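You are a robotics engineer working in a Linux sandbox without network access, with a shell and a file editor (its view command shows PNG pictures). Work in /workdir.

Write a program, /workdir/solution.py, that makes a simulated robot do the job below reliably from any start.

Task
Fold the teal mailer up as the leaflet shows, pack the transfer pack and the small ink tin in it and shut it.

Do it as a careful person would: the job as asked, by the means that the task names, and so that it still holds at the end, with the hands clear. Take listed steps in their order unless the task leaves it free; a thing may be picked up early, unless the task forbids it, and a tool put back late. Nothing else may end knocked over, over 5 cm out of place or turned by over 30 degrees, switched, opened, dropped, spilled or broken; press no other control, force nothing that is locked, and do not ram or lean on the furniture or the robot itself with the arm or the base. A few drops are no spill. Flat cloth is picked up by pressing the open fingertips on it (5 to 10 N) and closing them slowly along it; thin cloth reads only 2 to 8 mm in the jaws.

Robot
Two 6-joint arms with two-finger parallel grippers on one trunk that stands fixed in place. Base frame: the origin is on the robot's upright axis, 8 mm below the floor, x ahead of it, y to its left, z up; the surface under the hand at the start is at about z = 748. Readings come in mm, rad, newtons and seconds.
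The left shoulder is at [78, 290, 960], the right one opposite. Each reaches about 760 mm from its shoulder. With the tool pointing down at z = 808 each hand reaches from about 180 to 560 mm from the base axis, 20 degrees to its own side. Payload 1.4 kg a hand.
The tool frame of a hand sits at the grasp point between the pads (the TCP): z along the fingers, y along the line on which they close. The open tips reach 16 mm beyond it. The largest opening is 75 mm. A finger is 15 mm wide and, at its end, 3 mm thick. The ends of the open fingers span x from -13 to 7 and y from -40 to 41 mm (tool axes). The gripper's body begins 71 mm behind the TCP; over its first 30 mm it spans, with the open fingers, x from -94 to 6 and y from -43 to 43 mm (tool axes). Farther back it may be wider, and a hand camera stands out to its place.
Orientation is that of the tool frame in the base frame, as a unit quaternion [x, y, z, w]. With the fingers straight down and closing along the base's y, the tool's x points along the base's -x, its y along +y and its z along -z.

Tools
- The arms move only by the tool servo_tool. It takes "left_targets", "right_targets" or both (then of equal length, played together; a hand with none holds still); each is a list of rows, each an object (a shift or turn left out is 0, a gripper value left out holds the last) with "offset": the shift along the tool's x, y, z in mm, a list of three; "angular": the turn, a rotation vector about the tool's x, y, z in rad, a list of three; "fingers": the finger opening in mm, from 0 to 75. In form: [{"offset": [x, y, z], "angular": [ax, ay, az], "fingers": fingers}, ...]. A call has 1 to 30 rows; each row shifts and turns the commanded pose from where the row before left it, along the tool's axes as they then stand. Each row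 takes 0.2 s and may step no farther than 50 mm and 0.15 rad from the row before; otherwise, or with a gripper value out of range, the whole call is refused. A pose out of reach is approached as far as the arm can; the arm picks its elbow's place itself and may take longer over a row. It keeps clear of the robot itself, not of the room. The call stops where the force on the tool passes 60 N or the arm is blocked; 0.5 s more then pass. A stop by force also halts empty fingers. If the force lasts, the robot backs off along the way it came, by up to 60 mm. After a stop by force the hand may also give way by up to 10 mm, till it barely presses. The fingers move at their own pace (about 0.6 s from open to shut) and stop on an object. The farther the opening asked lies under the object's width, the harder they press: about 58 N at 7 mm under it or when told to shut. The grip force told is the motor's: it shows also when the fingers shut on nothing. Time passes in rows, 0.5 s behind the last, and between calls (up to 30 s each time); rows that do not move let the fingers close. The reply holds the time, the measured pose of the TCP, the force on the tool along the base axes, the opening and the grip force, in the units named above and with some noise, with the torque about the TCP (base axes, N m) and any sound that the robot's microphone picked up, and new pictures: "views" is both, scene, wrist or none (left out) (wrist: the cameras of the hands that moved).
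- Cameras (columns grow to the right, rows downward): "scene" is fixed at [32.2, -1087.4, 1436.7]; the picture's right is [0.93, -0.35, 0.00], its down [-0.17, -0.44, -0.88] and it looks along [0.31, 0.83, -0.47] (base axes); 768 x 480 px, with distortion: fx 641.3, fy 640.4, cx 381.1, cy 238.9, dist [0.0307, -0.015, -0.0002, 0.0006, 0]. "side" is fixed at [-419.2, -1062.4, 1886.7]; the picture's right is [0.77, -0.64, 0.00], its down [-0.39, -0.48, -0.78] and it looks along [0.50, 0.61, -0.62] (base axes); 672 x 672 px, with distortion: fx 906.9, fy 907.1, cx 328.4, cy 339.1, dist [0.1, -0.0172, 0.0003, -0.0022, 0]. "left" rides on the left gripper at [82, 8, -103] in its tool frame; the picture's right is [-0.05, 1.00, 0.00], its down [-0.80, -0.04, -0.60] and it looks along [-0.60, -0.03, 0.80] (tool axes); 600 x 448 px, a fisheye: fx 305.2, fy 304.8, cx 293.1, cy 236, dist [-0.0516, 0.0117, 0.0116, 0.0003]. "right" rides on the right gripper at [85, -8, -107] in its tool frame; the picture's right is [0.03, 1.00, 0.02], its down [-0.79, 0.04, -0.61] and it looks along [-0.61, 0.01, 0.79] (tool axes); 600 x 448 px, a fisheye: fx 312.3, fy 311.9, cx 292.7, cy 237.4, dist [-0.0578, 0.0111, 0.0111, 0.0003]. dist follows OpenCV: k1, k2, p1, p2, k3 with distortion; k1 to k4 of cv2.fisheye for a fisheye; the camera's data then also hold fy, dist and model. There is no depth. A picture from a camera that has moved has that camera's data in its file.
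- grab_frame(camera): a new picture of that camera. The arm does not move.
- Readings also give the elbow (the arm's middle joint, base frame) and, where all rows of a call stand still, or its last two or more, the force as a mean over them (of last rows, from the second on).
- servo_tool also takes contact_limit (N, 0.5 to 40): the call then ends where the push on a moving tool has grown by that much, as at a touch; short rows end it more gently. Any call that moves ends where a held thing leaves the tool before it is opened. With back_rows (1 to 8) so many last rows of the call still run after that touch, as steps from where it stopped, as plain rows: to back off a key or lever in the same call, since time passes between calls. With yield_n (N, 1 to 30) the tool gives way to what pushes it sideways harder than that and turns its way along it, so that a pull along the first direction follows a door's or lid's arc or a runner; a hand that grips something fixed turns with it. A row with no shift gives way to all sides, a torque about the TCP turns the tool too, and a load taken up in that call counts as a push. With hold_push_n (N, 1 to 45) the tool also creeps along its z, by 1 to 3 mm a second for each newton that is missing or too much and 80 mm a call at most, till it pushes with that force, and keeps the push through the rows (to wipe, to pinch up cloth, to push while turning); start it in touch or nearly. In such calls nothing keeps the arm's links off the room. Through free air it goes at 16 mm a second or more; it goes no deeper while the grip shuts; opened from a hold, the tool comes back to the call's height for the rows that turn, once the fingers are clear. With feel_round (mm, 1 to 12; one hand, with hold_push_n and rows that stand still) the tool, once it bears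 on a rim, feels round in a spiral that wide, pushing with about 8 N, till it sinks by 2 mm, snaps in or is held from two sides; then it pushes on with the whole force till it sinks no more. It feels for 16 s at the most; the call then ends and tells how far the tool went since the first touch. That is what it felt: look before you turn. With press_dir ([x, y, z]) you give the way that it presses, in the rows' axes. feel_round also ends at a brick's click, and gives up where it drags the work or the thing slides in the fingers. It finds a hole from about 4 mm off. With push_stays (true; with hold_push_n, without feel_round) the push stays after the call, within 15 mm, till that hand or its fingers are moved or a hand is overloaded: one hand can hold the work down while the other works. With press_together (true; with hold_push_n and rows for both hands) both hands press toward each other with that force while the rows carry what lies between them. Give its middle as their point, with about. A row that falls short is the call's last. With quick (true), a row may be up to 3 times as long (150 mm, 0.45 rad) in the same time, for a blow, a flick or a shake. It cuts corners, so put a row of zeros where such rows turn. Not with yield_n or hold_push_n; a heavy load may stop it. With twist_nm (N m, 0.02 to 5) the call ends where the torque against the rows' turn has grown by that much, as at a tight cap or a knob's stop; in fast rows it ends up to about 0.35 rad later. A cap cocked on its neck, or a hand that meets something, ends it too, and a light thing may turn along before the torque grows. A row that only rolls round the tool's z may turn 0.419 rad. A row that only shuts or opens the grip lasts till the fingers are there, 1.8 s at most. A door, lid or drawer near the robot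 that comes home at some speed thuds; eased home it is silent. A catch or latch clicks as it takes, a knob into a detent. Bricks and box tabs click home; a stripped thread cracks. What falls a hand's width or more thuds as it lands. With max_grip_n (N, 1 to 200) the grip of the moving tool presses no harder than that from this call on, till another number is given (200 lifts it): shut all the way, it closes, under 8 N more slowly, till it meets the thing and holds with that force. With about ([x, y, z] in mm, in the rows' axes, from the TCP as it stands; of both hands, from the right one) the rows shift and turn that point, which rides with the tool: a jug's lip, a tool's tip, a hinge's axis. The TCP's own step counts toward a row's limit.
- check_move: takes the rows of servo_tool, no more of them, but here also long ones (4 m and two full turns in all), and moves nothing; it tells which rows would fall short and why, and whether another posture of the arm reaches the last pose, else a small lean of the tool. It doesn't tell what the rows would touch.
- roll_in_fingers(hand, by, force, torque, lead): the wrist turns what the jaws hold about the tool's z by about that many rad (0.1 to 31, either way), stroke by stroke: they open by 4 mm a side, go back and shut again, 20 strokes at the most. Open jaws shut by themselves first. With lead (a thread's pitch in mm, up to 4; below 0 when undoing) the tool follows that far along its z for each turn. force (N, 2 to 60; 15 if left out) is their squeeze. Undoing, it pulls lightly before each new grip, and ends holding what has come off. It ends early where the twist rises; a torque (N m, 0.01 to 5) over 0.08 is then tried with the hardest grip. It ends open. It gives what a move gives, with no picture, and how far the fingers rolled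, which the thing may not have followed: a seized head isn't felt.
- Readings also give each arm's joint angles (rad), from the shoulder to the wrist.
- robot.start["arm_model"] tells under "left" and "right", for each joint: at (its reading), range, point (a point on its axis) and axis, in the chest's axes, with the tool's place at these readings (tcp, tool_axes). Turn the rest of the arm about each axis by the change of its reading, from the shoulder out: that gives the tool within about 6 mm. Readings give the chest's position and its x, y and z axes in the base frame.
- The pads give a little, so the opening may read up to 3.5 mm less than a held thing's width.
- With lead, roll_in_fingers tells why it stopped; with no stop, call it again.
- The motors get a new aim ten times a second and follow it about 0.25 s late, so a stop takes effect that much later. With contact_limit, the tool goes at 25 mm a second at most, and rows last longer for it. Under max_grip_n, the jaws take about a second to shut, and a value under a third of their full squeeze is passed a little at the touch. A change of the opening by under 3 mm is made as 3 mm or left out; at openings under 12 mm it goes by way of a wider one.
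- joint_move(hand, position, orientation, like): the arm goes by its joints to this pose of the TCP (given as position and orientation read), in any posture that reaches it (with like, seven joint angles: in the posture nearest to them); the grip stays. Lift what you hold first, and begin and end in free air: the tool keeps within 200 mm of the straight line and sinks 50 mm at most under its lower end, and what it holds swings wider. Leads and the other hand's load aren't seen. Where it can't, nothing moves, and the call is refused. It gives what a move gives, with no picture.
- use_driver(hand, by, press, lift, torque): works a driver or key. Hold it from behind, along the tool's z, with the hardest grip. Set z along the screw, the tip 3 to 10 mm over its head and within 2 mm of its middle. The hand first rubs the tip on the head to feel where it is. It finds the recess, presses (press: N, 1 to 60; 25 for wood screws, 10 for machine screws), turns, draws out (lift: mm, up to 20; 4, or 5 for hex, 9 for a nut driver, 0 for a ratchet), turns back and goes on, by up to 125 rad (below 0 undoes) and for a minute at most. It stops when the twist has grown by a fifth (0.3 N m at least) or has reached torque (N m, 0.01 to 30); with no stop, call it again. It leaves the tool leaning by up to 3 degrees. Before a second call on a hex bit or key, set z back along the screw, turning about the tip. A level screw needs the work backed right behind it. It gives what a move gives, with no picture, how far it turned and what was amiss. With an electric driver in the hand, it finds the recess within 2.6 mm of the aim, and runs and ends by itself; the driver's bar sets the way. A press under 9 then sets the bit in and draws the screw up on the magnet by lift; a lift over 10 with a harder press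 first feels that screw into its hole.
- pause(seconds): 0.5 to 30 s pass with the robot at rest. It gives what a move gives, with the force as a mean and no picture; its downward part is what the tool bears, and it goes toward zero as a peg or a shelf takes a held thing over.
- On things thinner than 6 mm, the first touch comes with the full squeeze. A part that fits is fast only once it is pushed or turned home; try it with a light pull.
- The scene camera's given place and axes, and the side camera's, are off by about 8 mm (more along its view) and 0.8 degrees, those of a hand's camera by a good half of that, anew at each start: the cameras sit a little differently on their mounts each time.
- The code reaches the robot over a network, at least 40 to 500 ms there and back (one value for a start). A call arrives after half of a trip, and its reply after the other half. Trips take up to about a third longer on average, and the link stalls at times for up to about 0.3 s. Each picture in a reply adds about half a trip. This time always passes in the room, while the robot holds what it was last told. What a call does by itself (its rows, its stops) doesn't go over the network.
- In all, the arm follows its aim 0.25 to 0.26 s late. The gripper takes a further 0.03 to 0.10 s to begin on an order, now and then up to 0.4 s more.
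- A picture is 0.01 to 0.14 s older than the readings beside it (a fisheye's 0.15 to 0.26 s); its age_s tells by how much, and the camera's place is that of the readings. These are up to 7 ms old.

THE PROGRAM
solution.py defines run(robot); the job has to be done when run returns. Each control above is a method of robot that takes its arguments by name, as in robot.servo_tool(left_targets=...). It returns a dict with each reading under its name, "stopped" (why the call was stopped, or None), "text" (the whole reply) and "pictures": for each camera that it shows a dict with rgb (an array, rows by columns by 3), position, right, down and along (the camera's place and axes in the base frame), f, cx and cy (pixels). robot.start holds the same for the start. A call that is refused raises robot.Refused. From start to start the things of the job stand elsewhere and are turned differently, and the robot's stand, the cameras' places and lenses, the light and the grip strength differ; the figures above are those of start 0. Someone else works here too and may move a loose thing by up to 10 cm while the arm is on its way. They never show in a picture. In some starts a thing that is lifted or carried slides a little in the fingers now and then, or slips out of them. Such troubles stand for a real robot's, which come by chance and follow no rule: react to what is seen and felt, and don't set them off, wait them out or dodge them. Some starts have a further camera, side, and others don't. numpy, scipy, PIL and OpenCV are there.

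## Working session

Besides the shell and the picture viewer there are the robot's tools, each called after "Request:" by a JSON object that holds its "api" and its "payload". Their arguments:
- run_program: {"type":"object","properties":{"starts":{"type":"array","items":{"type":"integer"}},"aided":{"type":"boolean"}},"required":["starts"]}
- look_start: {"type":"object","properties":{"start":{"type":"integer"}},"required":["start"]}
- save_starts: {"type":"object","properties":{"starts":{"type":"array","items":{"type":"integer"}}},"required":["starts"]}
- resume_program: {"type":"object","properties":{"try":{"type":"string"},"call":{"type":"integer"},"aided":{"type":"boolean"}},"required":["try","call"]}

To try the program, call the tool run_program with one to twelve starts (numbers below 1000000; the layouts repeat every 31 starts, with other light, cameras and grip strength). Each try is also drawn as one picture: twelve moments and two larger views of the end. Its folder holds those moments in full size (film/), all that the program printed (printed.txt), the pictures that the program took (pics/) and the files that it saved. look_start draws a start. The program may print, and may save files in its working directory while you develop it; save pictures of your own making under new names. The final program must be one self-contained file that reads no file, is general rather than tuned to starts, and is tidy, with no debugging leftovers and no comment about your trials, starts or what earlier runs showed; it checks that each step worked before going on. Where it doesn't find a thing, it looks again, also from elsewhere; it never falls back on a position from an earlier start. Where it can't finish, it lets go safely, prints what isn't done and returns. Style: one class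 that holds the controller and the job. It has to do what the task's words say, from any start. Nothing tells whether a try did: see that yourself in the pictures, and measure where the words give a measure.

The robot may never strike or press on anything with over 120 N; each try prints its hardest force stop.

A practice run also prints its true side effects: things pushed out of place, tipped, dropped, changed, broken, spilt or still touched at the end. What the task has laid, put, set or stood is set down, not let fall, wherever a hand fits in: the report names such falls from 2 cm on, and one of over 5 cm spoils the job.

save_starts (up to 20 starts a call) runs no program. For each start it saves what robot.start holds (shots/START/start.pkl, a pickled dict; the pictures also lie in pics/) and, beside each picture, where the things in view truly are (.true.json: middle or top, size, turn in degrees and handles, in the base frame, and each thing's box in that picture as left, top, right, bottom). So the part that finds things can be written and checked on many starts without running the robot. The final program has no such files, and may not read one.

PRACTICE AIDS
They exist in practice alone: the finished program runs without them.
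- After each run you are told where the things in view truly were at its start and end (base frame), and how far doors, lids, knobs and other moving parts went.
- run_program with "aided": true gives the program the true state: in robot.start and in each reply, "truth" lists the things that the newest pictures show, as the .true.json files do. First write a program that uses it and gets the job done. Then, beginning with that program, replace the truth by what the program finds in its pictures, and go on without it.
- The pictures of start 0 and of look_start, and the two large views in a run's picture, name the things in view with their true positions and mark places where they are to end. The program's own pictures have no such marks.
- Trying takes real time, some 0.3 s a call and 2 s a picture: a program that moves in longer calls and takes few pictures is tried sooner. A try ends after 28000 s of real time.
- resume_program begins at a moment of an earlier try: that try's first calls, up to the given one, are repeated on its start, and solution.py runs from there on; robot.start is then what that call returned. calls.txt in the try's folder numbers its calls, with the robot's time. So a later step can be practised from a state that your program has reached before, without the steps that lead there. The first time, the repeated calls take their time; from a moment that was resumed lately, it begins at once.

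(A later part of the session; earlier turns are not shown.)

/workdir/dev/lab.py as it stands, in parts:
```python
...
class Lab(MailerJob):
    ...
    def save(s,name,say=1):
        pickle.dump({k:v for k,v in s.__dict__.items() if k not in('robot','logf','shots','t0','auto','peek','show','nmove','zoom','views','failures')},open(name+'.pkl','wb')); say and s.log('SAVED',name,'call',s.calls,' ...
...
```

Request:
{"api": "run_program", "payload": {"starts": [438,445,451,454,457,460]}}

```text
start 438: the program ran to its end; ended at 1030 s after 530 calls; force stops 0; side effects: none; picture: runs/163_start438/film.png
truly, at the start (base frame, mm): teal mailer middle [416.0, 43.0, 743.0], turned -126.0 degrees; transfer pack middle [372.0, 454.0, 751.0], turned 76.0 degrees; teal mailer inside top [419.0, 40.0, 744.0], turned -126.0 degrees; small ink tin middle [420.0, -245.0, 751.0], turned 98.0 degrees; teal mailer left front ear middle [415.0, 200.0, 743.0], turned to -0.0 degrees (shut 90.0, open 0.0); teal mailer front wall middle [340.0, 97.0, 743.0], turned to 0.0 degrees (shut 90.0, open 0.0); teal mailer left outer wall middle [494.0, 152.0, 743.0], turned to 0.0 degrees (shut 90.0, open 0.0); teal mailer left wall top middle [515.0, 181.0, 743.0], turned to 0.0 degrees (shut 90.0, open 0.0); teal mailer left inner wall middle [535.0, 209.0, 743.0], turned to 0.0 degrees (shut 90.0, open 0.0); teal mailer right front ear middle [267.0, -7.0, 743.0], turned to -0.0 degrees (shut 90.0, open 0.0); teal mailer left back ear middle [564.0, 93.0, 743.0], turned to 0.0 degrees (shut 90.0, open 0.0); teal mailer back wall middle [491.0, -12.0, 743.0], turned to -0.0 degrees (shut 90.0, open 0.0); teal mailer right outer wall middle [337.0, -67.0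, 743.0], turned to 0.0 degrees (shut 90.0, open 0.0); teal mailer right wall top middle [317.0, -95.0, 743.0], turned to 0.0 degrees (shut 90.0, open 0.0); teal mailer right inner wall middle [297.0, -123.0, 743.0], turned to 0.0 degrees (shut 90.0, open 0.0); teal mailer right back ear middle [416.0, -114.0, 743.0], turned to 0.0 degrees (shut 90.0, open 0.0)
truly, at the end (base frame, mm): teal mailer middle [415.0, -10.0, 743.0], turned -86.0 degrees; transfer pack middle [408.0, 15.0, 754.0], turned -87.0 degrees; teal mailer inside top [419.0, -9.0, 744.0], turned -86.0 degrees; small ink tin middle [420.0, -64.0, 754.0], turned -179.0 degrees; teal mailer right wall top middle [422.0, -110.0, 806.0], turned to 87.9 degrees (shut 90.0, open 0.0); teal mailer left wall top middle [408.0, 90.0, 806.0], turned to 89.1 degrees (shut 90.0, open 0.0); teal mailer right front ear middle [388.0, -112.0, 773.0], turned to 89.5 degrees (shut 90.0, open 0.0); teal mailer left front ear middle [373.0, 88.0, 773.0], turned to 89.5 degrees (shut 90.0, open 0.0); teal mailer right outer wall middle [422.0, -113.0, 774.0], turned to 89.6 degrees (shut 90.0, open 0.0); teal mailer right lid wing middle [422.0, -102.0, 780.0], turned to 89.1 degrees (shut 90.0, open 0.0); teal mailer right inner wall middle [422.0, -106.0, 775.0], turned to 91.4 degrees (shut 90.0, open 0.0); teal mailer left outer wall middle [407.0, 94.0, 774.0], turned to 89.6 degrees (shut 90.0, open 0.0); teal mailer left lid wing middle [409.0, 80.0, 780.0], turned to 94.5 degrees (shut 90.0, open 0.0); teal mailer left inner wall middle [408.0, 86.0, 775.0], turned to 90.3 degrees (shut 90.0, open 0.0); teal mailer left back ear middle [441.0, 93.0, 772.0], turned to 89.6 degrees (shut 90.0, open 0.0); teal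 mailer right back ear middle [456.0, -107.0, 772.0], turned to 89.6 degrees (shut 90.0, open 0.0)
truly, parts that move: teal mailer left front ear turns from 90 (shut) to 0 (open) degrees: -0 at the start, -72.3 to 161.2 on the way, 89.5 at the end; teal mailer front wall turns from 90 (shut) to 0 (open) degrees: 0 at the start, 0 to 159.4 on the way, 89.3 at the end; teal mailer left outer wall turns from 90 (shut) to 0 (open) degrees: 0 at the start, 0 to 90.4 on the way, 89.6 at the end; teal mailer left wall top turns from 90 (shut) to 0 (open) degrees: 0 at the start, 0 to 98.7 on the way, 89.1 at the end; teal mailer left inner wall turns from 90 (shut) to 0 (open) degrees: 0 at the start, 0 to 112 on the way, 90.3 at the end; teal mailer right front ear turns from 90 (shut) to 0 (open) degrees: -0 at the start, -72.4 to 162.3 on the way, 89.5 at the end; teal mailer left back ear turns from 90 (shut) to 0 (open) degrees: 0 at the start, 0 to 172 on the way, 89.6 at the end; teal mailer back wall turns from 90 (shut) to 0 (open) degrees: -0 at the start, -0 to 92 on the way, 91 at the end
The mailer is folded, packed and shut.

start 445: the program ran to its end; ended at 1131 s after 624 calls; force stops 0; side effects: none; picture: runs/163_start445/film.png
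truly, at the start (base frame, mm): teal mailer middle [355.0, 25.0, 747.0], turned 166.0 degrees; transfer pack middle [378.0, 256.0, 754.0], turned -86.0 degrees; teal mailer inside top [354.0, 21.0, 748.0], turned 166.0 degrees; small ink tin middle [340.0, -373.0, 754.0], turned -125.0 degrees; teal mailer lid middle [311.0, -155.0, 747.0], turned to -0.0 degrees (shut 90.0, open 0.0); teal mailer back wall middle [333.0, -66.0, 747.0], turned to -0.0 degrees (shut 90.0, open 0.0); teal mailer tuck flap middle [291.0, -240.0, 747.0], turned to -0.0 degrees (shut 90.0, open 0.0); teal mailer right lid wing middle [199.0, -129.0, 747.0], turned to 0.0 degrees (shut 90.0, open 0.0); teal mailer left lid wing middle [423.0, -183.0, 747.0], turned to 0.0 degrees (shut 90.0, open 0.0); teal mailer right back ear middle [209.0, -35.0, 747.0], turned to 0.0 degrees (shut 90.0, open 0.0); teal mailer left back ear middle [457.0, -95.0, 747.0], turned to 0.0 degrees (shut 90.0, open 0.0); teal mailer right outer wall middle [224.0, 56.0, 747.0], turned to -0.0 degrees (shut 90.0, open 0.0); teal mailer left outer wall middle [486.0, -7.0, 747.0], turned to 0.0 degrees (shut 90.0, open 0.0); teal mailer right wall top middle [190.0, 64.0, 747.0], turned to 0.0 degrees (shut 90.0, open 0.0); teal mailer left wall top middle [520.0, -15.0, 747.0], turned to 0.0 degrees (shut 90.0, open 0.0); teal mailer front wall middle [377.0, 115.0, 747.0], turned to 0.0 degrees (shut 90.0, open 0.0)
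truly, at the end (base frame, mm): teal mailer middle [424.0, 3.0, 747.0], turned -91.0 degrees; transfer pack middle [422.0, 25.0, 757.0], turned 88.0 degrees; teal mailer inside top [428.0, 3.0, 748.0], turned -91.0 degrees; small ink tin middle [420.0, -50.0, 757.0], turned -19.0 degrees; teal mailer right wall top middle [421.0, -97.0, 810.0], turned to 89.5 degrees (shut 90.0, open 0.0); teal mailer left wall top middle [426.0, 103.0, 810.0], turned to 88.9 degrees (shut 90.0, open 0.0); teal mailer right front ear middle [387.0, -96.0, 777.0], turned to 89.5 degrees (shut 90.0, open 0.0); teal mailer right outer wall middle [421.0, -100.0, 778.0], turned to 89.6 degrees (shut 90.0, open 0.0); teal mailer left front ear middle [392.0, 104.0, 777.0], turned to 89.5 degrees (shut 90.0, open 0.0); teal mailer right lid wing middle [422.0, -89.0, 784.0], turned to 89.6 degrees (shut 90.0, open 0.0); teal mailer right inner wall middle [422.0, -93.0, 779.0], turned to 89.8 degrees (shut 90.0, open 0.0); teal mailer left outer wall middle [426.0, 107.0, 778.0], turned to 89.6 degrees (shut 90.0, open 0.0); teal mailer left lid wing middle [427.0, 93.0, 784.0], turned to 94.2 degrees (shut 90.0, open 0.0); teal mailer left inner wall middle [426.0, 99.0, 779.0], turned to 90.4 degrees (shut 90.0, open 0.0); teal mailer right back ear middle [455.0, -98.0, 776.0], turned to 89.6 degrees (shut 90.0, open 0.0); teal mailer left back ear middle [460.0, 102.0, 776.0], turned to 89.6 degrees (shut 90.0, open 0.0)
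truly, parts that move: teal mailer lid turns from 90 (shut) to 0 (open) degrees: -0 at the start, -41.2 to 91.3 on the way, 91.3 at the end; teal mailer back wall turns from 90 (shut) to 0 (open) degrees: -0 at the start, -0 to 92.2 on the way, 90.9 at the end; teal mailer tuck flap turns from 90 (shut) to 0 (open) degrees: -0 at the start, -1.7 to 114.7 on the way, 88.2 at the end; teal mailer right lid wing turns from 90 (shut) to 0 (open) degrees: 0 at the start, 0 to 172 on the way, 89.6 at the end; teal mailer left lid wing turns from 90 (shut) to 0 (open) degrees: 0 at the start, 0 to 172 on the way, 94.2 at the end; teal mailer right back ear turns from 90 (shut) to 0 (open) degrees: 0 at the start, 0 to 172 on the way, 89.6 at the end; teal mailer left back ear turns from 90 (shut) to 0 (open) degrees: 0 at the start, 0 to 172 on the way, 89.6 at the end; teal mailer right outer wall turns from 90 (shut) to 0 (open) degrees: -0 at the start, -0 to 90.4 on the way, 89.6 at the end
The mailer is folded, packed and shut.

start 451: the program ran to its end; ended at 1095 s after 550 calls; force stops 0; side effects: none; picture: runs/163_start451/film.png
truly, at the start (base frame, mm): teal mailer middle [428.0, -88.0, 743.0], turned -150.0 degrees; transfer pack middle [318.0, 235.0, 750.0], turned -60.0 degrees; teal mailer inside top [430.0, -91.0, 745.0], turned -150.0 degrees; small ink tin middle [336.0, -408.0, 750.0], turned 22.0 degrees; teal mailer right front ear middle [272.0, -73.0, 743.0], turned to -0.0 degrees (shut 90.0, open 0.0); teal mailer front wall middle [382.0, -8.0, 743.0], turned to 0.0 degrees (shut 90.0, open 0.0); teal mailer right back ear middle [364.0, -231.0, 743.0], turned to 0.0 degrees (shut 90.0, open 0.0); teal mailer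 right wall top middle [281.0, -173.0, 743.0], turned to 0.0 degrees (shut 90.0, open 0.0); teal mailer right inner wall middle [252.0, -190.0, 743.0], turned to 0.0 degrees (shut 90.0, open 0.0); teal mailer right outer wall middle [312.0, -156.0, 743.0], turned to 0.0 degrees (shut 90.0, open 0.0); teal mailer right lid wing middle [422.0, -306.0, 743.0], turned to 0.0 degrees (shut 90.0, open 0.0); teal mailer left front ear middle [492.0, 56.0, 743.0], turned to -0.0 degrees (shut 90.0, open 0.0); teal mailer back wall middle [475.0, -168.0, 743.0], turned to -0.0 degrees (shut 90.0, open 0.0); teal mailer lid middle [521.0, -247.0, 743.0], turned to -0.0 degrees (shut 90.0, open 0.0); teal mailer left outer wall middle [545.0, -20.0, 743.0], turned to 0.0 degrees (shut 90.0, open 0.0); teal mailer left wall top middle [575.0, -2.0, 743.0], turned to 0.0 degrees (shut 90.0, open 0.0)
truly, at the end (base frame, mm): teal mailer middle [429.0, 5.0, 743.0], turned -93.0 degrees; transfer pack middle [431.0, 30.0, 753.0], turned -94.0 degrees; teal mailer inside top [433.0, 5.0, 745.0], turned -93.0 degrees; small ink tin middle [425.0, -51.0, 753.0], turned 131.0 degrees; teal mailer left wall top middle [435.0, 105.0, 806.0], turned to 89.5 degrees (shut 90.0, open 0.0); teal mailer right wall top middle [423.0, -95.0, 806.0], turned to 88.0 degrees (shut 90.0, open 0.0); teal mailer left front ear middle [400.0, 107.0, 774.0], turned to 89.5 degrees (shut 90.0, open 0.0); teal mailer right front ear middle [389.0, -93.0, 774.0], turned to 89.5 degrees (shut 90.0, open 0.0); teal mailer right outer wall middle [423.0, -98.0, 775.0], turned to 89.6 degrees (shut 90.0, open 0.0); teal mailer left outer wall middle [435.0, 109.0, 775.0], turned to 89.6 degrees (shut 90.0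, open 0.0); teal mailer right lid wing middle [424.0, -87.0, 780.0], turned to 89.1 degrees (shut 90.0, open 0.0); teal mailer left lid wing middle [434.0, 95.0, 781.0], turned to 95.1 degrees (shut 90.0, open 0.0); teal mailer left inner wall middle [435.0, 102.0, 775.0], turned to 89.8 degrees (shut 90.0, open 0.0); teal mailer right inner wall middle [423.0, -91.0, 775.0], turned to 91.3 degrees (shut 90.0, open 0.0); teal mailer right back ear middle [456.0, -96.0, 773.0], turned to 89.6 degrees (shut 90.0, open 0.0); teal mailer left back ear middle [468.0, 103.0, 773.0], turned to 89.6 degrees (shut 90.0, open 0.0)
truly, parts that move: teal mailer right front ear turns from 90 (shut) to 0 (open) degrees: -0 at the start, -78.9 to 161.7 on the way, 89.5 at the end; teal mailer front wall turns from 90 (shut) to 0 (open) degrees: 0 at the start, 0 to 161.8 on the way, 89.2 at the end; teal mailer right back ear turns from 90 (shut) to 0 (open) degrees: 0 at the start, 0 to 172 on the way, 89.6 at the end; teal mailer right wall top turns from 90 (shut) to 0 (open) degrees: 0 at the start, 0 to 89 on the way, 88 at the end; teal mailer right inner wall turns from 90 (shut) to 0 (open) degrees: 0 at the start, 0 to 118 on the way, 91.3 at the end; teal mailer right outer wall turns from 90 (shut) to 0 (open) degrees: 0 at the start, 0 to 90.4 on the way, 89.6 at the end; teal mailer right lid wing turns from 90 (shut) to 0 (open) degrees: 0 at the start, 0 to 172 on the way, 89.1 at the end; teal mailer left front ear turns from 90 (shut) to 0 (open) degrees: -0 at the start, -78.9 to 161.2 on the way, 89.5 at the end
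Trying again: a move was cut short (stopped in row 6 (left hand): the held thing left the tool; the commanded pose is now the measured one).
The mailer is folded, packed and shut.

start 454: the program ran to its end; ended at 1108 s after 646 calls; force stops 0; side effects: none; picture: runs/163_start454/film.png
truly, at the start (base frame, mm): teal mailer middle [537.0, 21.0, 749.0], turned 37.0 degrees; transfer pack middle [614.0, 258.0, 756.0], turned -97.0 degrees; teal mailer inside top [535.0, 24.0, 751.0], turned 37.0 degrees; small ink tin middle [340.0, -474.0, 757.0], turned 35.0 degrees; teal mailer left inner wall middle [375.0, -103.0, 749.0], turned to 0.0 degrees (shut 90.0, open 0.0); teal mailer left wall top middle [402.0, -82.0, 749.0], turned to 0.0 degrees (shut 90.0, open 0.0); teal mailer left outer wall middle [430.0, -61.0, 749.0], turned to 0.0 degrees (shut 90.0, open 0.0); teal mailer tuck flap middle [372.0, 237.0, 749.0], turned to -0.0 degrees (shut 90.0, open 0.0); teal mailer left front ear middle [492.0, -129.0, 749.0], turned to -0.0 degrees (shut 90.0, open 0.0); teal mailer left back ear middle [380.0, 17.0, 749.0], turned to 0.0 degrees (shut 90.0, open 0.0); teal mailer left lid wing middle [333.0, 98.0, 749.0], turned to 0.0 degrees (shut 90.0, open 0.0); teal mailer lid middle [425.0, 168.0, 749.0], turned to -0.0 degrees (shut 90.0, open 0.0); teal mailer right lid wing middle [517.0, 238.0, 749.0], turned to 0.0 degrees (shut 90.0, open 0.0); teal mailer front wall middle [594.0, -53.0, 749.0], turned to 0.0 degrees (shut 90.0, open 0.0); teal mailer back wall middle [481.0, 95.0, 749.0], turned to -0.0 degrees (shut 90.0, open 0.0)
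truly, at the end (base frame, mm): teal mailer middle [433.0, 2.0, 749.0], turned -97.0 degrees; transfer pack middle [433.0, 26.0, 759.0], turned 82.0 degrees; teal mailer inside top [437.0, 1.0, 751.0], turned -97.0 degrees; small ink tin middle [423.0, -49.0, 760.0], turned 154.0 degrees; teal mailer right wall top middle [421.0, -98.0, 812.0], turned to 89.6 degrees (shut 90.0, open 0.0); teal mailer left wall top middle [446.0, 101.0, 812.0], turned to 88.3 degrees (shut 90.0, open 0.0); teal mailer right front ear middle [387.0, -93.0, 780.0], turned to 89.5 degrees (shut 90.0, open 0.0); teal mailer right outer wall middle [421.0, -101.0, 781.0], turned to 89.6 degrees (shut 90.0, open 0.0); teal mailer right lid wing middle [422.0, -90.0, 787.0], turned to 89.1 degrees (shut 90.0, open 0.0); teal mailer left front ear middle [412.0, 105.0, 780.0], turned to 89.5 degrees (shut 90.0, open 0.0); teal mailer right inner wall middle [421.0, -94.0, 781.0], turned to 89.7 degrees (shut 90.0, open 0.0); teal mailer left outer wall middle [446.0, 105.0, 781.0], turned to 89.6 degrees (shut 90.0, open 0.0); teal mailer right back ear middle [454.0, -102.0, 779.0], turned to 89.6 degrees (shut 90.0, open 0.0); teal mailer left lid wing middle [445.0, 91.0, 787.0], turned to 94.6 degrees (shut 90.0, open 0.0); teal mailer left inner wall middle [445.0, 97.0, 782.0], turned to 91.0 degrees (shut 90.0, open 0.0); teal mailer left back ear middle [479.0, 97.0, 779.0], turned to 89.6 degrees (shut 90.0, open 0.0)
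truly, parts that move: teal mailer left inner wall turns from 90 (shut) to 0 (open) degrees: 0 at the start, 0 to 115.3 on the way, 91 at the end; teal mailer left wall top turns from 90 (shut) to 0 (open) degrees: 0 at the start, 0 to 93.5 on the way, 88.3 at the end; teal mailer left outer wall turns from 90 (shut) to 0 (open) degrees: 0 at the start, 0 to 90.4 on the way, 89.6 at the end; teal mailer tuck flap turns from 90 (shut) to 0 (open) degrees: -0 at the start, -2.3 to 116.6 on the way, 88.4 at the end; teal mailer left front ear turns from 90 (shut) to 0 (open) degrees: -0 at the start, -78.5 to 159.5 on the way, 89.5 at the end; teal mailer left back ear turns from 90 (shut) to 0 (open) degrees: 0 at the start, -4.5 to 172 on the way, 89.6 at the end; teal mailer left lid wing turns from 90 (shut) to 0 (open) degrees: 0 at the start, 0 to 172 on the way, 94.6 at the end; teal mailer lid turns from 90 (shut) to 0 (open) degrees: -0 at the start, -42.4 to 91.1 on the way, 91.1 at the end
The mailer is folded, packed and shut.

start 457: the program ran to its end; ended at 1027 s after 547 calls; force stops 0; side effects: none; picture: runs/163_start457/film.png
truly, at the start (base frame, mm): teal mailer middle [471.0, -239.0, 732.0], turned -23.0 degrees; transfer pack middle [561.0, 139.0, 740.0], turned -86.0 degrees; teal mailer inside top [473.0, -235.0, 733.0], turned -23.0 degrees; small ink tin middle [339.0, -465.0, 740.0], turned 103.0 degrees; teal mailer left front ear middle [318.0, -274.0, 732.0], turned to -0.0 degrees (shut 90.0, open 0.0); teal mailer front wall middle [435.0, -324.0, 732.0], turned to 0.0 degrees (shut 90.0, open 0.0); teal mailer left outer wall middle [347.0, -186.0, 732.0], turned to -0.0 degrees (shut 90.0, open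 0.0); teal mailer left wall top middle [315.0, -173.0, 732.0], turned to -0.0 degrees (shut 90.0, open 0.0); teal mailer left inner wall middle [283.0, -159.0, 732.0], turned to -0.0 degrees (shut 90.0, open 0.0); teal mailer right front ear middle [553.0, -373.0, 732.0], turned to -0.0 degrees (shut 90.0, open 0.0); teal mailer left back ear middle [389.0, -105.0, 732.0], turned to 0.0 degrees (shut 90.0, open 0.0); teal mailer back wall middle [507.0, -153.0, 732.0], turned to -0.0 degrees (shut 90.0, open 0.0); teal mailer right outer wall middle [596.0, -291.0, 732.0], turned to 0.0 degrees (shut 90.0, open 0.0); teal mailer right wall top middle [628.0, -305.0, 732.0], turned to 0.0 degrees (shut 90.0, open 0.0); teal mailer right inner wall middle [659.0, -318.0, 732.0], turned to 0.0 degrees (shut 90.0, open 0.0); teal mailer right back ear middle [624.0, -204.0, 732.0], turned to 0.0 degrees (shut 90.0, open 0.0)
truly, at the end (base frame, mm): teal mailer middle [403.0, -9.0, 732.0], turned -91.0 degrees; transfer pack middle [403.0, 14.0, 743.0], turned 89.0 degrees; teal mailer inside top [407.0, -10.0, 733.0], turned -91.0 degrees; small ink tin middle [401.0, -61.0, 743.0], turned -137.0 degrees; teal mailer right wall top middle [401.0, -110.0, 795.0], turned to 88.4 degrees (shut 90.0, open 0.0); teal mailer left wall top middle [405.0, 91.0, 795.0], turned to 88.6 degrees (shut 90.0, open 0.0); teal mailer right front ear middle [366.0, -109.0, 762.0], turned to 89.5 degrees (shut 90.0, open 0.0); teal mailer left front ear middle [371.0, 91.0, 762.0], turned to 89.5 degrees (shut 90.0, open 0.0); teal mailer right outer wall middle [401.0, -113.0, 763.0], turned to 89.6 degrees (shut 90.0, open 0.0); teal mailer right lid wing middle [401.0, -102.0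, 769.0], turned to 89.1 degrees (shut 90.0, open 0.0); teal mailer left outer wall middle [405.0, 94.0, 763.0], turned to 89.6 degrees (shut 90.0, open 0.0); teal mailer right inner wall middle [401.0, -106.0, 764.0], turned to 91.0 degrees (shut 90.0, open 0.0); teal mailer left lid wing middle [405.0, 81.0, 769.0], turned to 94.7 degrees (shut 90.0, open 0.0); teal mailer left inner wall middle [405.0, 87.0, 764.0], turned to 90.7 degrees (shut 90.0, open 0.0); teal mailer right back ear middle [434.0, -110.0, 761.0], turned to 89.6 degrees (shut 90.0, open 0.0); teal mailer left back ear middle [439.0, 90.0, 761.0], turned to 89.6 degrees (shut 90.0, open 0.0)
truly, parts that move: teal mailer left front ear turns from 90 (shut) to 0 (open) degrees: -0 at the start, -78.9 to 161.8 on the way, 89.5 at the end; teal mailer front wall turns from 90 (shut) to 0 (open) degrees: 0 at the start, 0 to 162 on the way, 89.2 at the end; teal mailer left outer wall turns from 90 (shut) to 0 (open) degrees: -0 at the start, -0 to 90.4 on the way, 89.6 at the end; teal mailer left wall top turns from 90 (shut) to 0 (open) degrees: -0 at the start, -0 to 97.8 on the way, 88.6 at the end; teal mailer left inner wall turns from 90 (shut) to 0 (open) degrees: -0 at the start, -0 to 109.4 on the way, 90.7 at the end; teal mailer right front ear turns from 90 (shut) to 0 (open) degrees: -0 at the start, -78.9 to 161 on the way, 89.5 at the end; teal mailer left back ear turns from 90 (shut) to 0 (open) degrees: 0 at the start, 0 to 172 on the way, 89.6 at the end; teal mailer back wall turns from 90 (shut) to 0 (open) degrees: -0 at the start, -0 to 91.4 on the way, 91.2 at the end
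The mailer is folded, packed and shut.

start 460: the program ran to its end; ended at 936 s after 550 calls; force stops 0; side effects: none; picture: runs/163_start460/film.png
truly, at the start (base frame, mm): teal mailer middle [305.0, -17.0, 735.0], turned -81.0 degrees; transfer pack middle [411.0, 226.0, 742.0], turned -10.0 degrees; teal mailer inside top [309.0, -17.0, 736.0], turned -81.0 degrees; small ink tin middle [198.0, -432.0, 743.0], turned 26.0 degrees; teal mailer left outer wall middle [283.0, 116.0, 735.0], turned to 0.0 degrees (shut 90.0, open 0.0); teal mailer left back ear middle [375.0, 123.0, 735.0], turned to 0.0 degrees (shut 90.0, open 0.0); teal mailer left wall top middle [277.0, 150.0, 735.0], turned to 0.0 degrees (shut 90.0, open 0.0); teal mailer back wall middle [397.0, -2.0, 735.0], turned to -0.0 degrees (shut 90.0, open 0.0); teal mailer left inner wall middle [272.0, 184.0, 735.0], turned to 0.0 degrees (shut 90.0, open 0.0); teal mailer right inner wall middle [338.0, -219.0, 735.0], turned to 0.0 degrees (shut 90.0, open 0.0); teal mailer right wall top middle [332.0, -185.0, 735.0], turned to 0.0 degrees (shut 90.0, open 0.0); teal mailer left front ear middle [194.0, 94.0, 735.0], turned to -0.0 degrees (shut 90.0, open 0.0); teal mailer right outer wall middle [327.0, -151.0, 735.0], turned to 0.0 degrees (shut 90.0, open 0.0); teal mailer left lid wing middle [469.0, 126.0, 735.0], turned to 0.0 degrees (shut 90.0, open 0.0); teal mailer front wall middle [213.0, -32.0, 735.0], turned to 0.0 degrees (shut 90.0, open 0.0); teal mailer right front ear middle [235.0, -158.0, 735.0], turned to -0.0 degrees (shut 90.0, open 0.0)
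truly, at the end (base frame, mm): teal mailer middle [407.0, -4.0, 735.0], turned -91.0 degrees; transfer pack middle [405.0, 21.0, 745.0], turned -92.0 degrees; teal mailer inside top [411.0, -5.0, 736.0], turned -91.0 degrees; teal mailer left wall top middle [409.0, 96.0, 798.0], turned to 89.8 degrees (shut 90.0, open 0.0); teal mailer right wall top middle [404.0, -105.0, 798.0], turned to 88.3 degrees (shut 90.0, open 0.0); teal mailer left front ear middle [375.0, 97.0, 766.0], turned to 89.5 degrees (shut 90.0, open 0.0); teal mailer left outer wall middle [409.0, 99.0, 767.0], turned to 89.6 degrees (shut 90.0, open 0.0); teal mailer right front ear middle [370.0, -104.0, 766.0], turned to 89.5 degrees (shut 90.0, open 0.0); teal mailer left lid wing middle [409.0, 86.0, 772.0], turned to 94.7 degrees (shut 90.0, open 0.0); teal mailer left inner wall middle [409.0, 92.0, 767.0], turned to 89.5 degrees (shut 90.0, open 0.0); teal mailer right outer wall middle [404.0, -108.0, 767.0], turned to 89.6 degrees (shut 90.0, open 0.0); teal mailer right lid wing middle [405.0, -97.0, 772.0], turned to 89.1 degrees (shut 90.0, open 0.0); teal mailer right inner wall middle [404.0, -101.0, 767.0], turned to 91.1 degrees (shut 90.0, open 0.0); teal mailer left back ear middle [442.0, 95.0, 765.0], turned to 89.6 degrees (shut 90.0, open 0.0); teal mailer right back ear middle [437.0, -105.0, 765.0], turned to 89.6 degrees (shut 90.0, open 0.0); teal mailer lid middle [407.0, -4.0, 796.0], turned to 91.1 degrees (shut 90.0, open 0.0)
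truly, parts that move: teal mailer left outer wall turns from 90 (shut) to 0 (open) degrees: 0 at the start, 0 to 90.4 on the way, 89.6 at the end; teal mailer left back ear turns from 90 (shut) to 0 (open) degrees: 0 at the start, 0 to 172 on the way, 89.6 at the end; teal mailer left wall top turns from 90 (shut) to 0 (open) degrees: 0 at the start, 0 to 97.5 on the way, 89.8 at the end; teal mailer back wall turns from 90 (shut) to 0 (open) degrees: -0 at the start, -0 to 92.2 on the way, 91.1 at the end; teal mailer left inner wall turns from 90 (shut) to 0 (open) degrees: 0 at the start, 0 to 114 on the way, 89.5 at the end; teal mailer right inner wall turns from 90 (shut) to 0 (open) degrees: 0 at the start, 0 to 117.7 on the way, 91.1 at the end; teal mailer right wall top turns from 90 (shut) to 0 (open) degrees: 0 at the start, 0 to 88.7 on the way, 88.3 at the end; teal mailer left front ear turns from 90 (shut) to 0 (open) degrees: -0 at the start, -72.7 to 161.6 on the way, 89.5 at the end
The mailer is folded, packed and shut.
```

```bash
cd /workdir; cmp solution.py runs/163_start460/solution.py && cmp solution.py runs/162_start402/solution.py && echo "same file as tested"; grep -n "^import\|^from\|open(\|truth" solution.py; cat runs/162_start414/printed.txt runs/163_start451/printed.txt; for d in 162_start414 163_start451; do echo $d $(grep joint_move runs/$d/calls.txt | awk '{print $1"@"$2}'); done; python3 - <<'E'
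import glob
from PIL import Image, ImageDraw
ds=sorted(glob.glob('runs/16[23]_start*'))
im=Image.new('RGB',(3*600,4*230))
for i,d in enumerate(ds):
    r=sorted(glob.glob(d+'/pics/*_right.png'))
    a=Image.open(r[-4]).crop((250,20,550,280)).resize((265,230))
    f=Image.open(sorted(glob.glob(d+'/film/*.png'))[-1]).convert('RGB'); w,h=f.size
    b=f.crop((int(.2*w),int(.2*h),int(.85*w),int(.92*h))).resize((333,230))
    ImageDraw.Draw(a).text((4,4),d[-3:],fill='red')
    im.paste(a,(i%3*600,i//3*230)); im.paste(b,(i%3*600+265,i//3*230))
im.save('v/final12.png')
E
```

```text
same file as tested
6:import re
7:from collections import namedtuple
8:from contextlib import suppress
10:import cv2
11:import numpy as np
12:from scipy.ndimage import map_coordinates
13:from scipy.sparse import csr_matrix
14:from scipy.sparse.csgraph import dijkstra
15:from scipy.spatial.transform import Rotation
Trying again: a move was cut short (stopped in row 11 (left hand): the held thing left the tool; the commanded pose is now the measured one).
The mailer is folded, packed and shut.
Trying again: a move was cut short (stopped in row 6 (left hand): the held thing left the tool; the commanded pose is now the measured one).
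The mailer is folded, packed and shut.
162_start414 1@1.1 2@2.1 33@43.1 35@47.8 591@1021.0 593@1024.3
163_start451 1@1.2 2@2.6 33@52.3 35@57.2 548@1091.0 550@1094.7
```

View /workdir/v/final12.png

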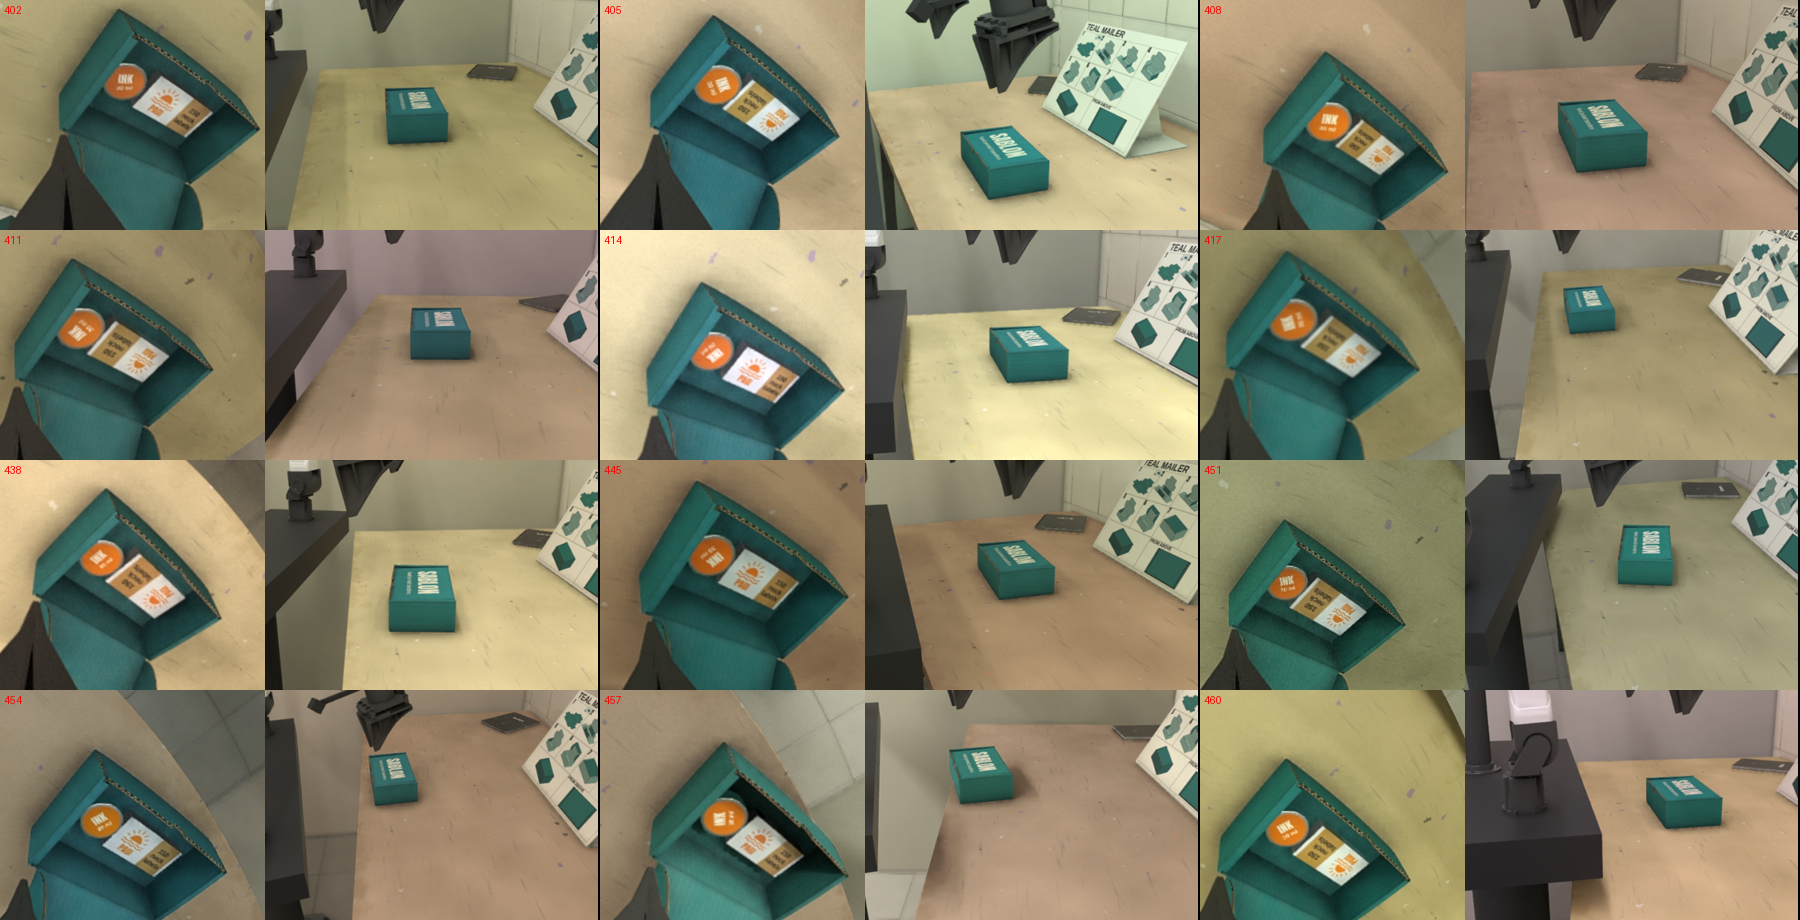

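```bash
cd /workdir; python3 - <<'E'
import glob,os
from PIL import Image, ImageDraw
im=Image.new('RGB',(6*300,2*224))
for j,d in enumerate(('162_start414','163_start451')):
    fs=[f for f in sorted(glob.glob(f'runs/{d}/pics/*_left.png')) if 20<=int(os.path.basename(f).split('_')[0])<=62][:6]
    for i,f in enumerate(fs):
        a=Image.open(f).resize((300,224)); ImageDraw.Draw(a).text((4,4),d[-3:]+' '+f[-12:],fill='red'); im.paste(a,(i*300,j*224))
im.save('v/slips.png')
E
sed -n 22,36p runs/162_start414/calls.txt | tr '\n' ';'; echo; sed -n 22,36p runs/163_start451/calls.txt | tr '\n' ';'
```

```text
22 26.2 s servo_tool;23 27.3 s pause;24 27.4 s grab_frame;25 28.4 s servo_tool;26 30.2 s servo_tool;27 31.2 s servo_tool;28 34.2 s servo_tool;29 35.3 s servo_tool;30 38.4 s servo_tool;31 39.6 s servo_tool;32 41.8 s servo_tool;33 43.1 s joint_move;34 46.7 s servo_tool;35 47.8 s joint_move;36 49.9 s servo_tool;
22 35.2 s servo_tool;23 36.5 s pause;24 36.9 s grab_frame;25 38.2 s servo_tool;26 40.2 s servo_tool;27 41.5 s servo_tool;28 44.3 s servo_tool;29 45.5 s servo_tool;30 47.6 s servo_tool;31 48.6 s servo_tool;32 50.9 s servo_tool;33 52.3 s joint_move;34 56.0 s servo_tool;35 57.2 s joint_move;36 59.4 s servo_tool;
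```

View /workdir/v/slips.png

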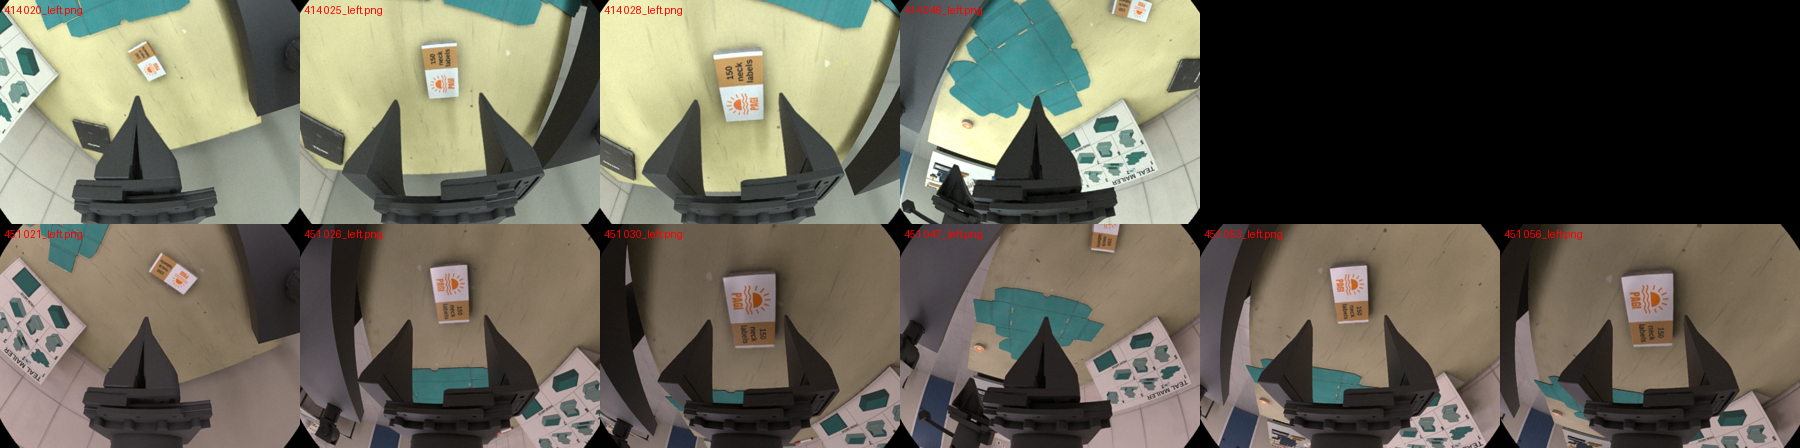

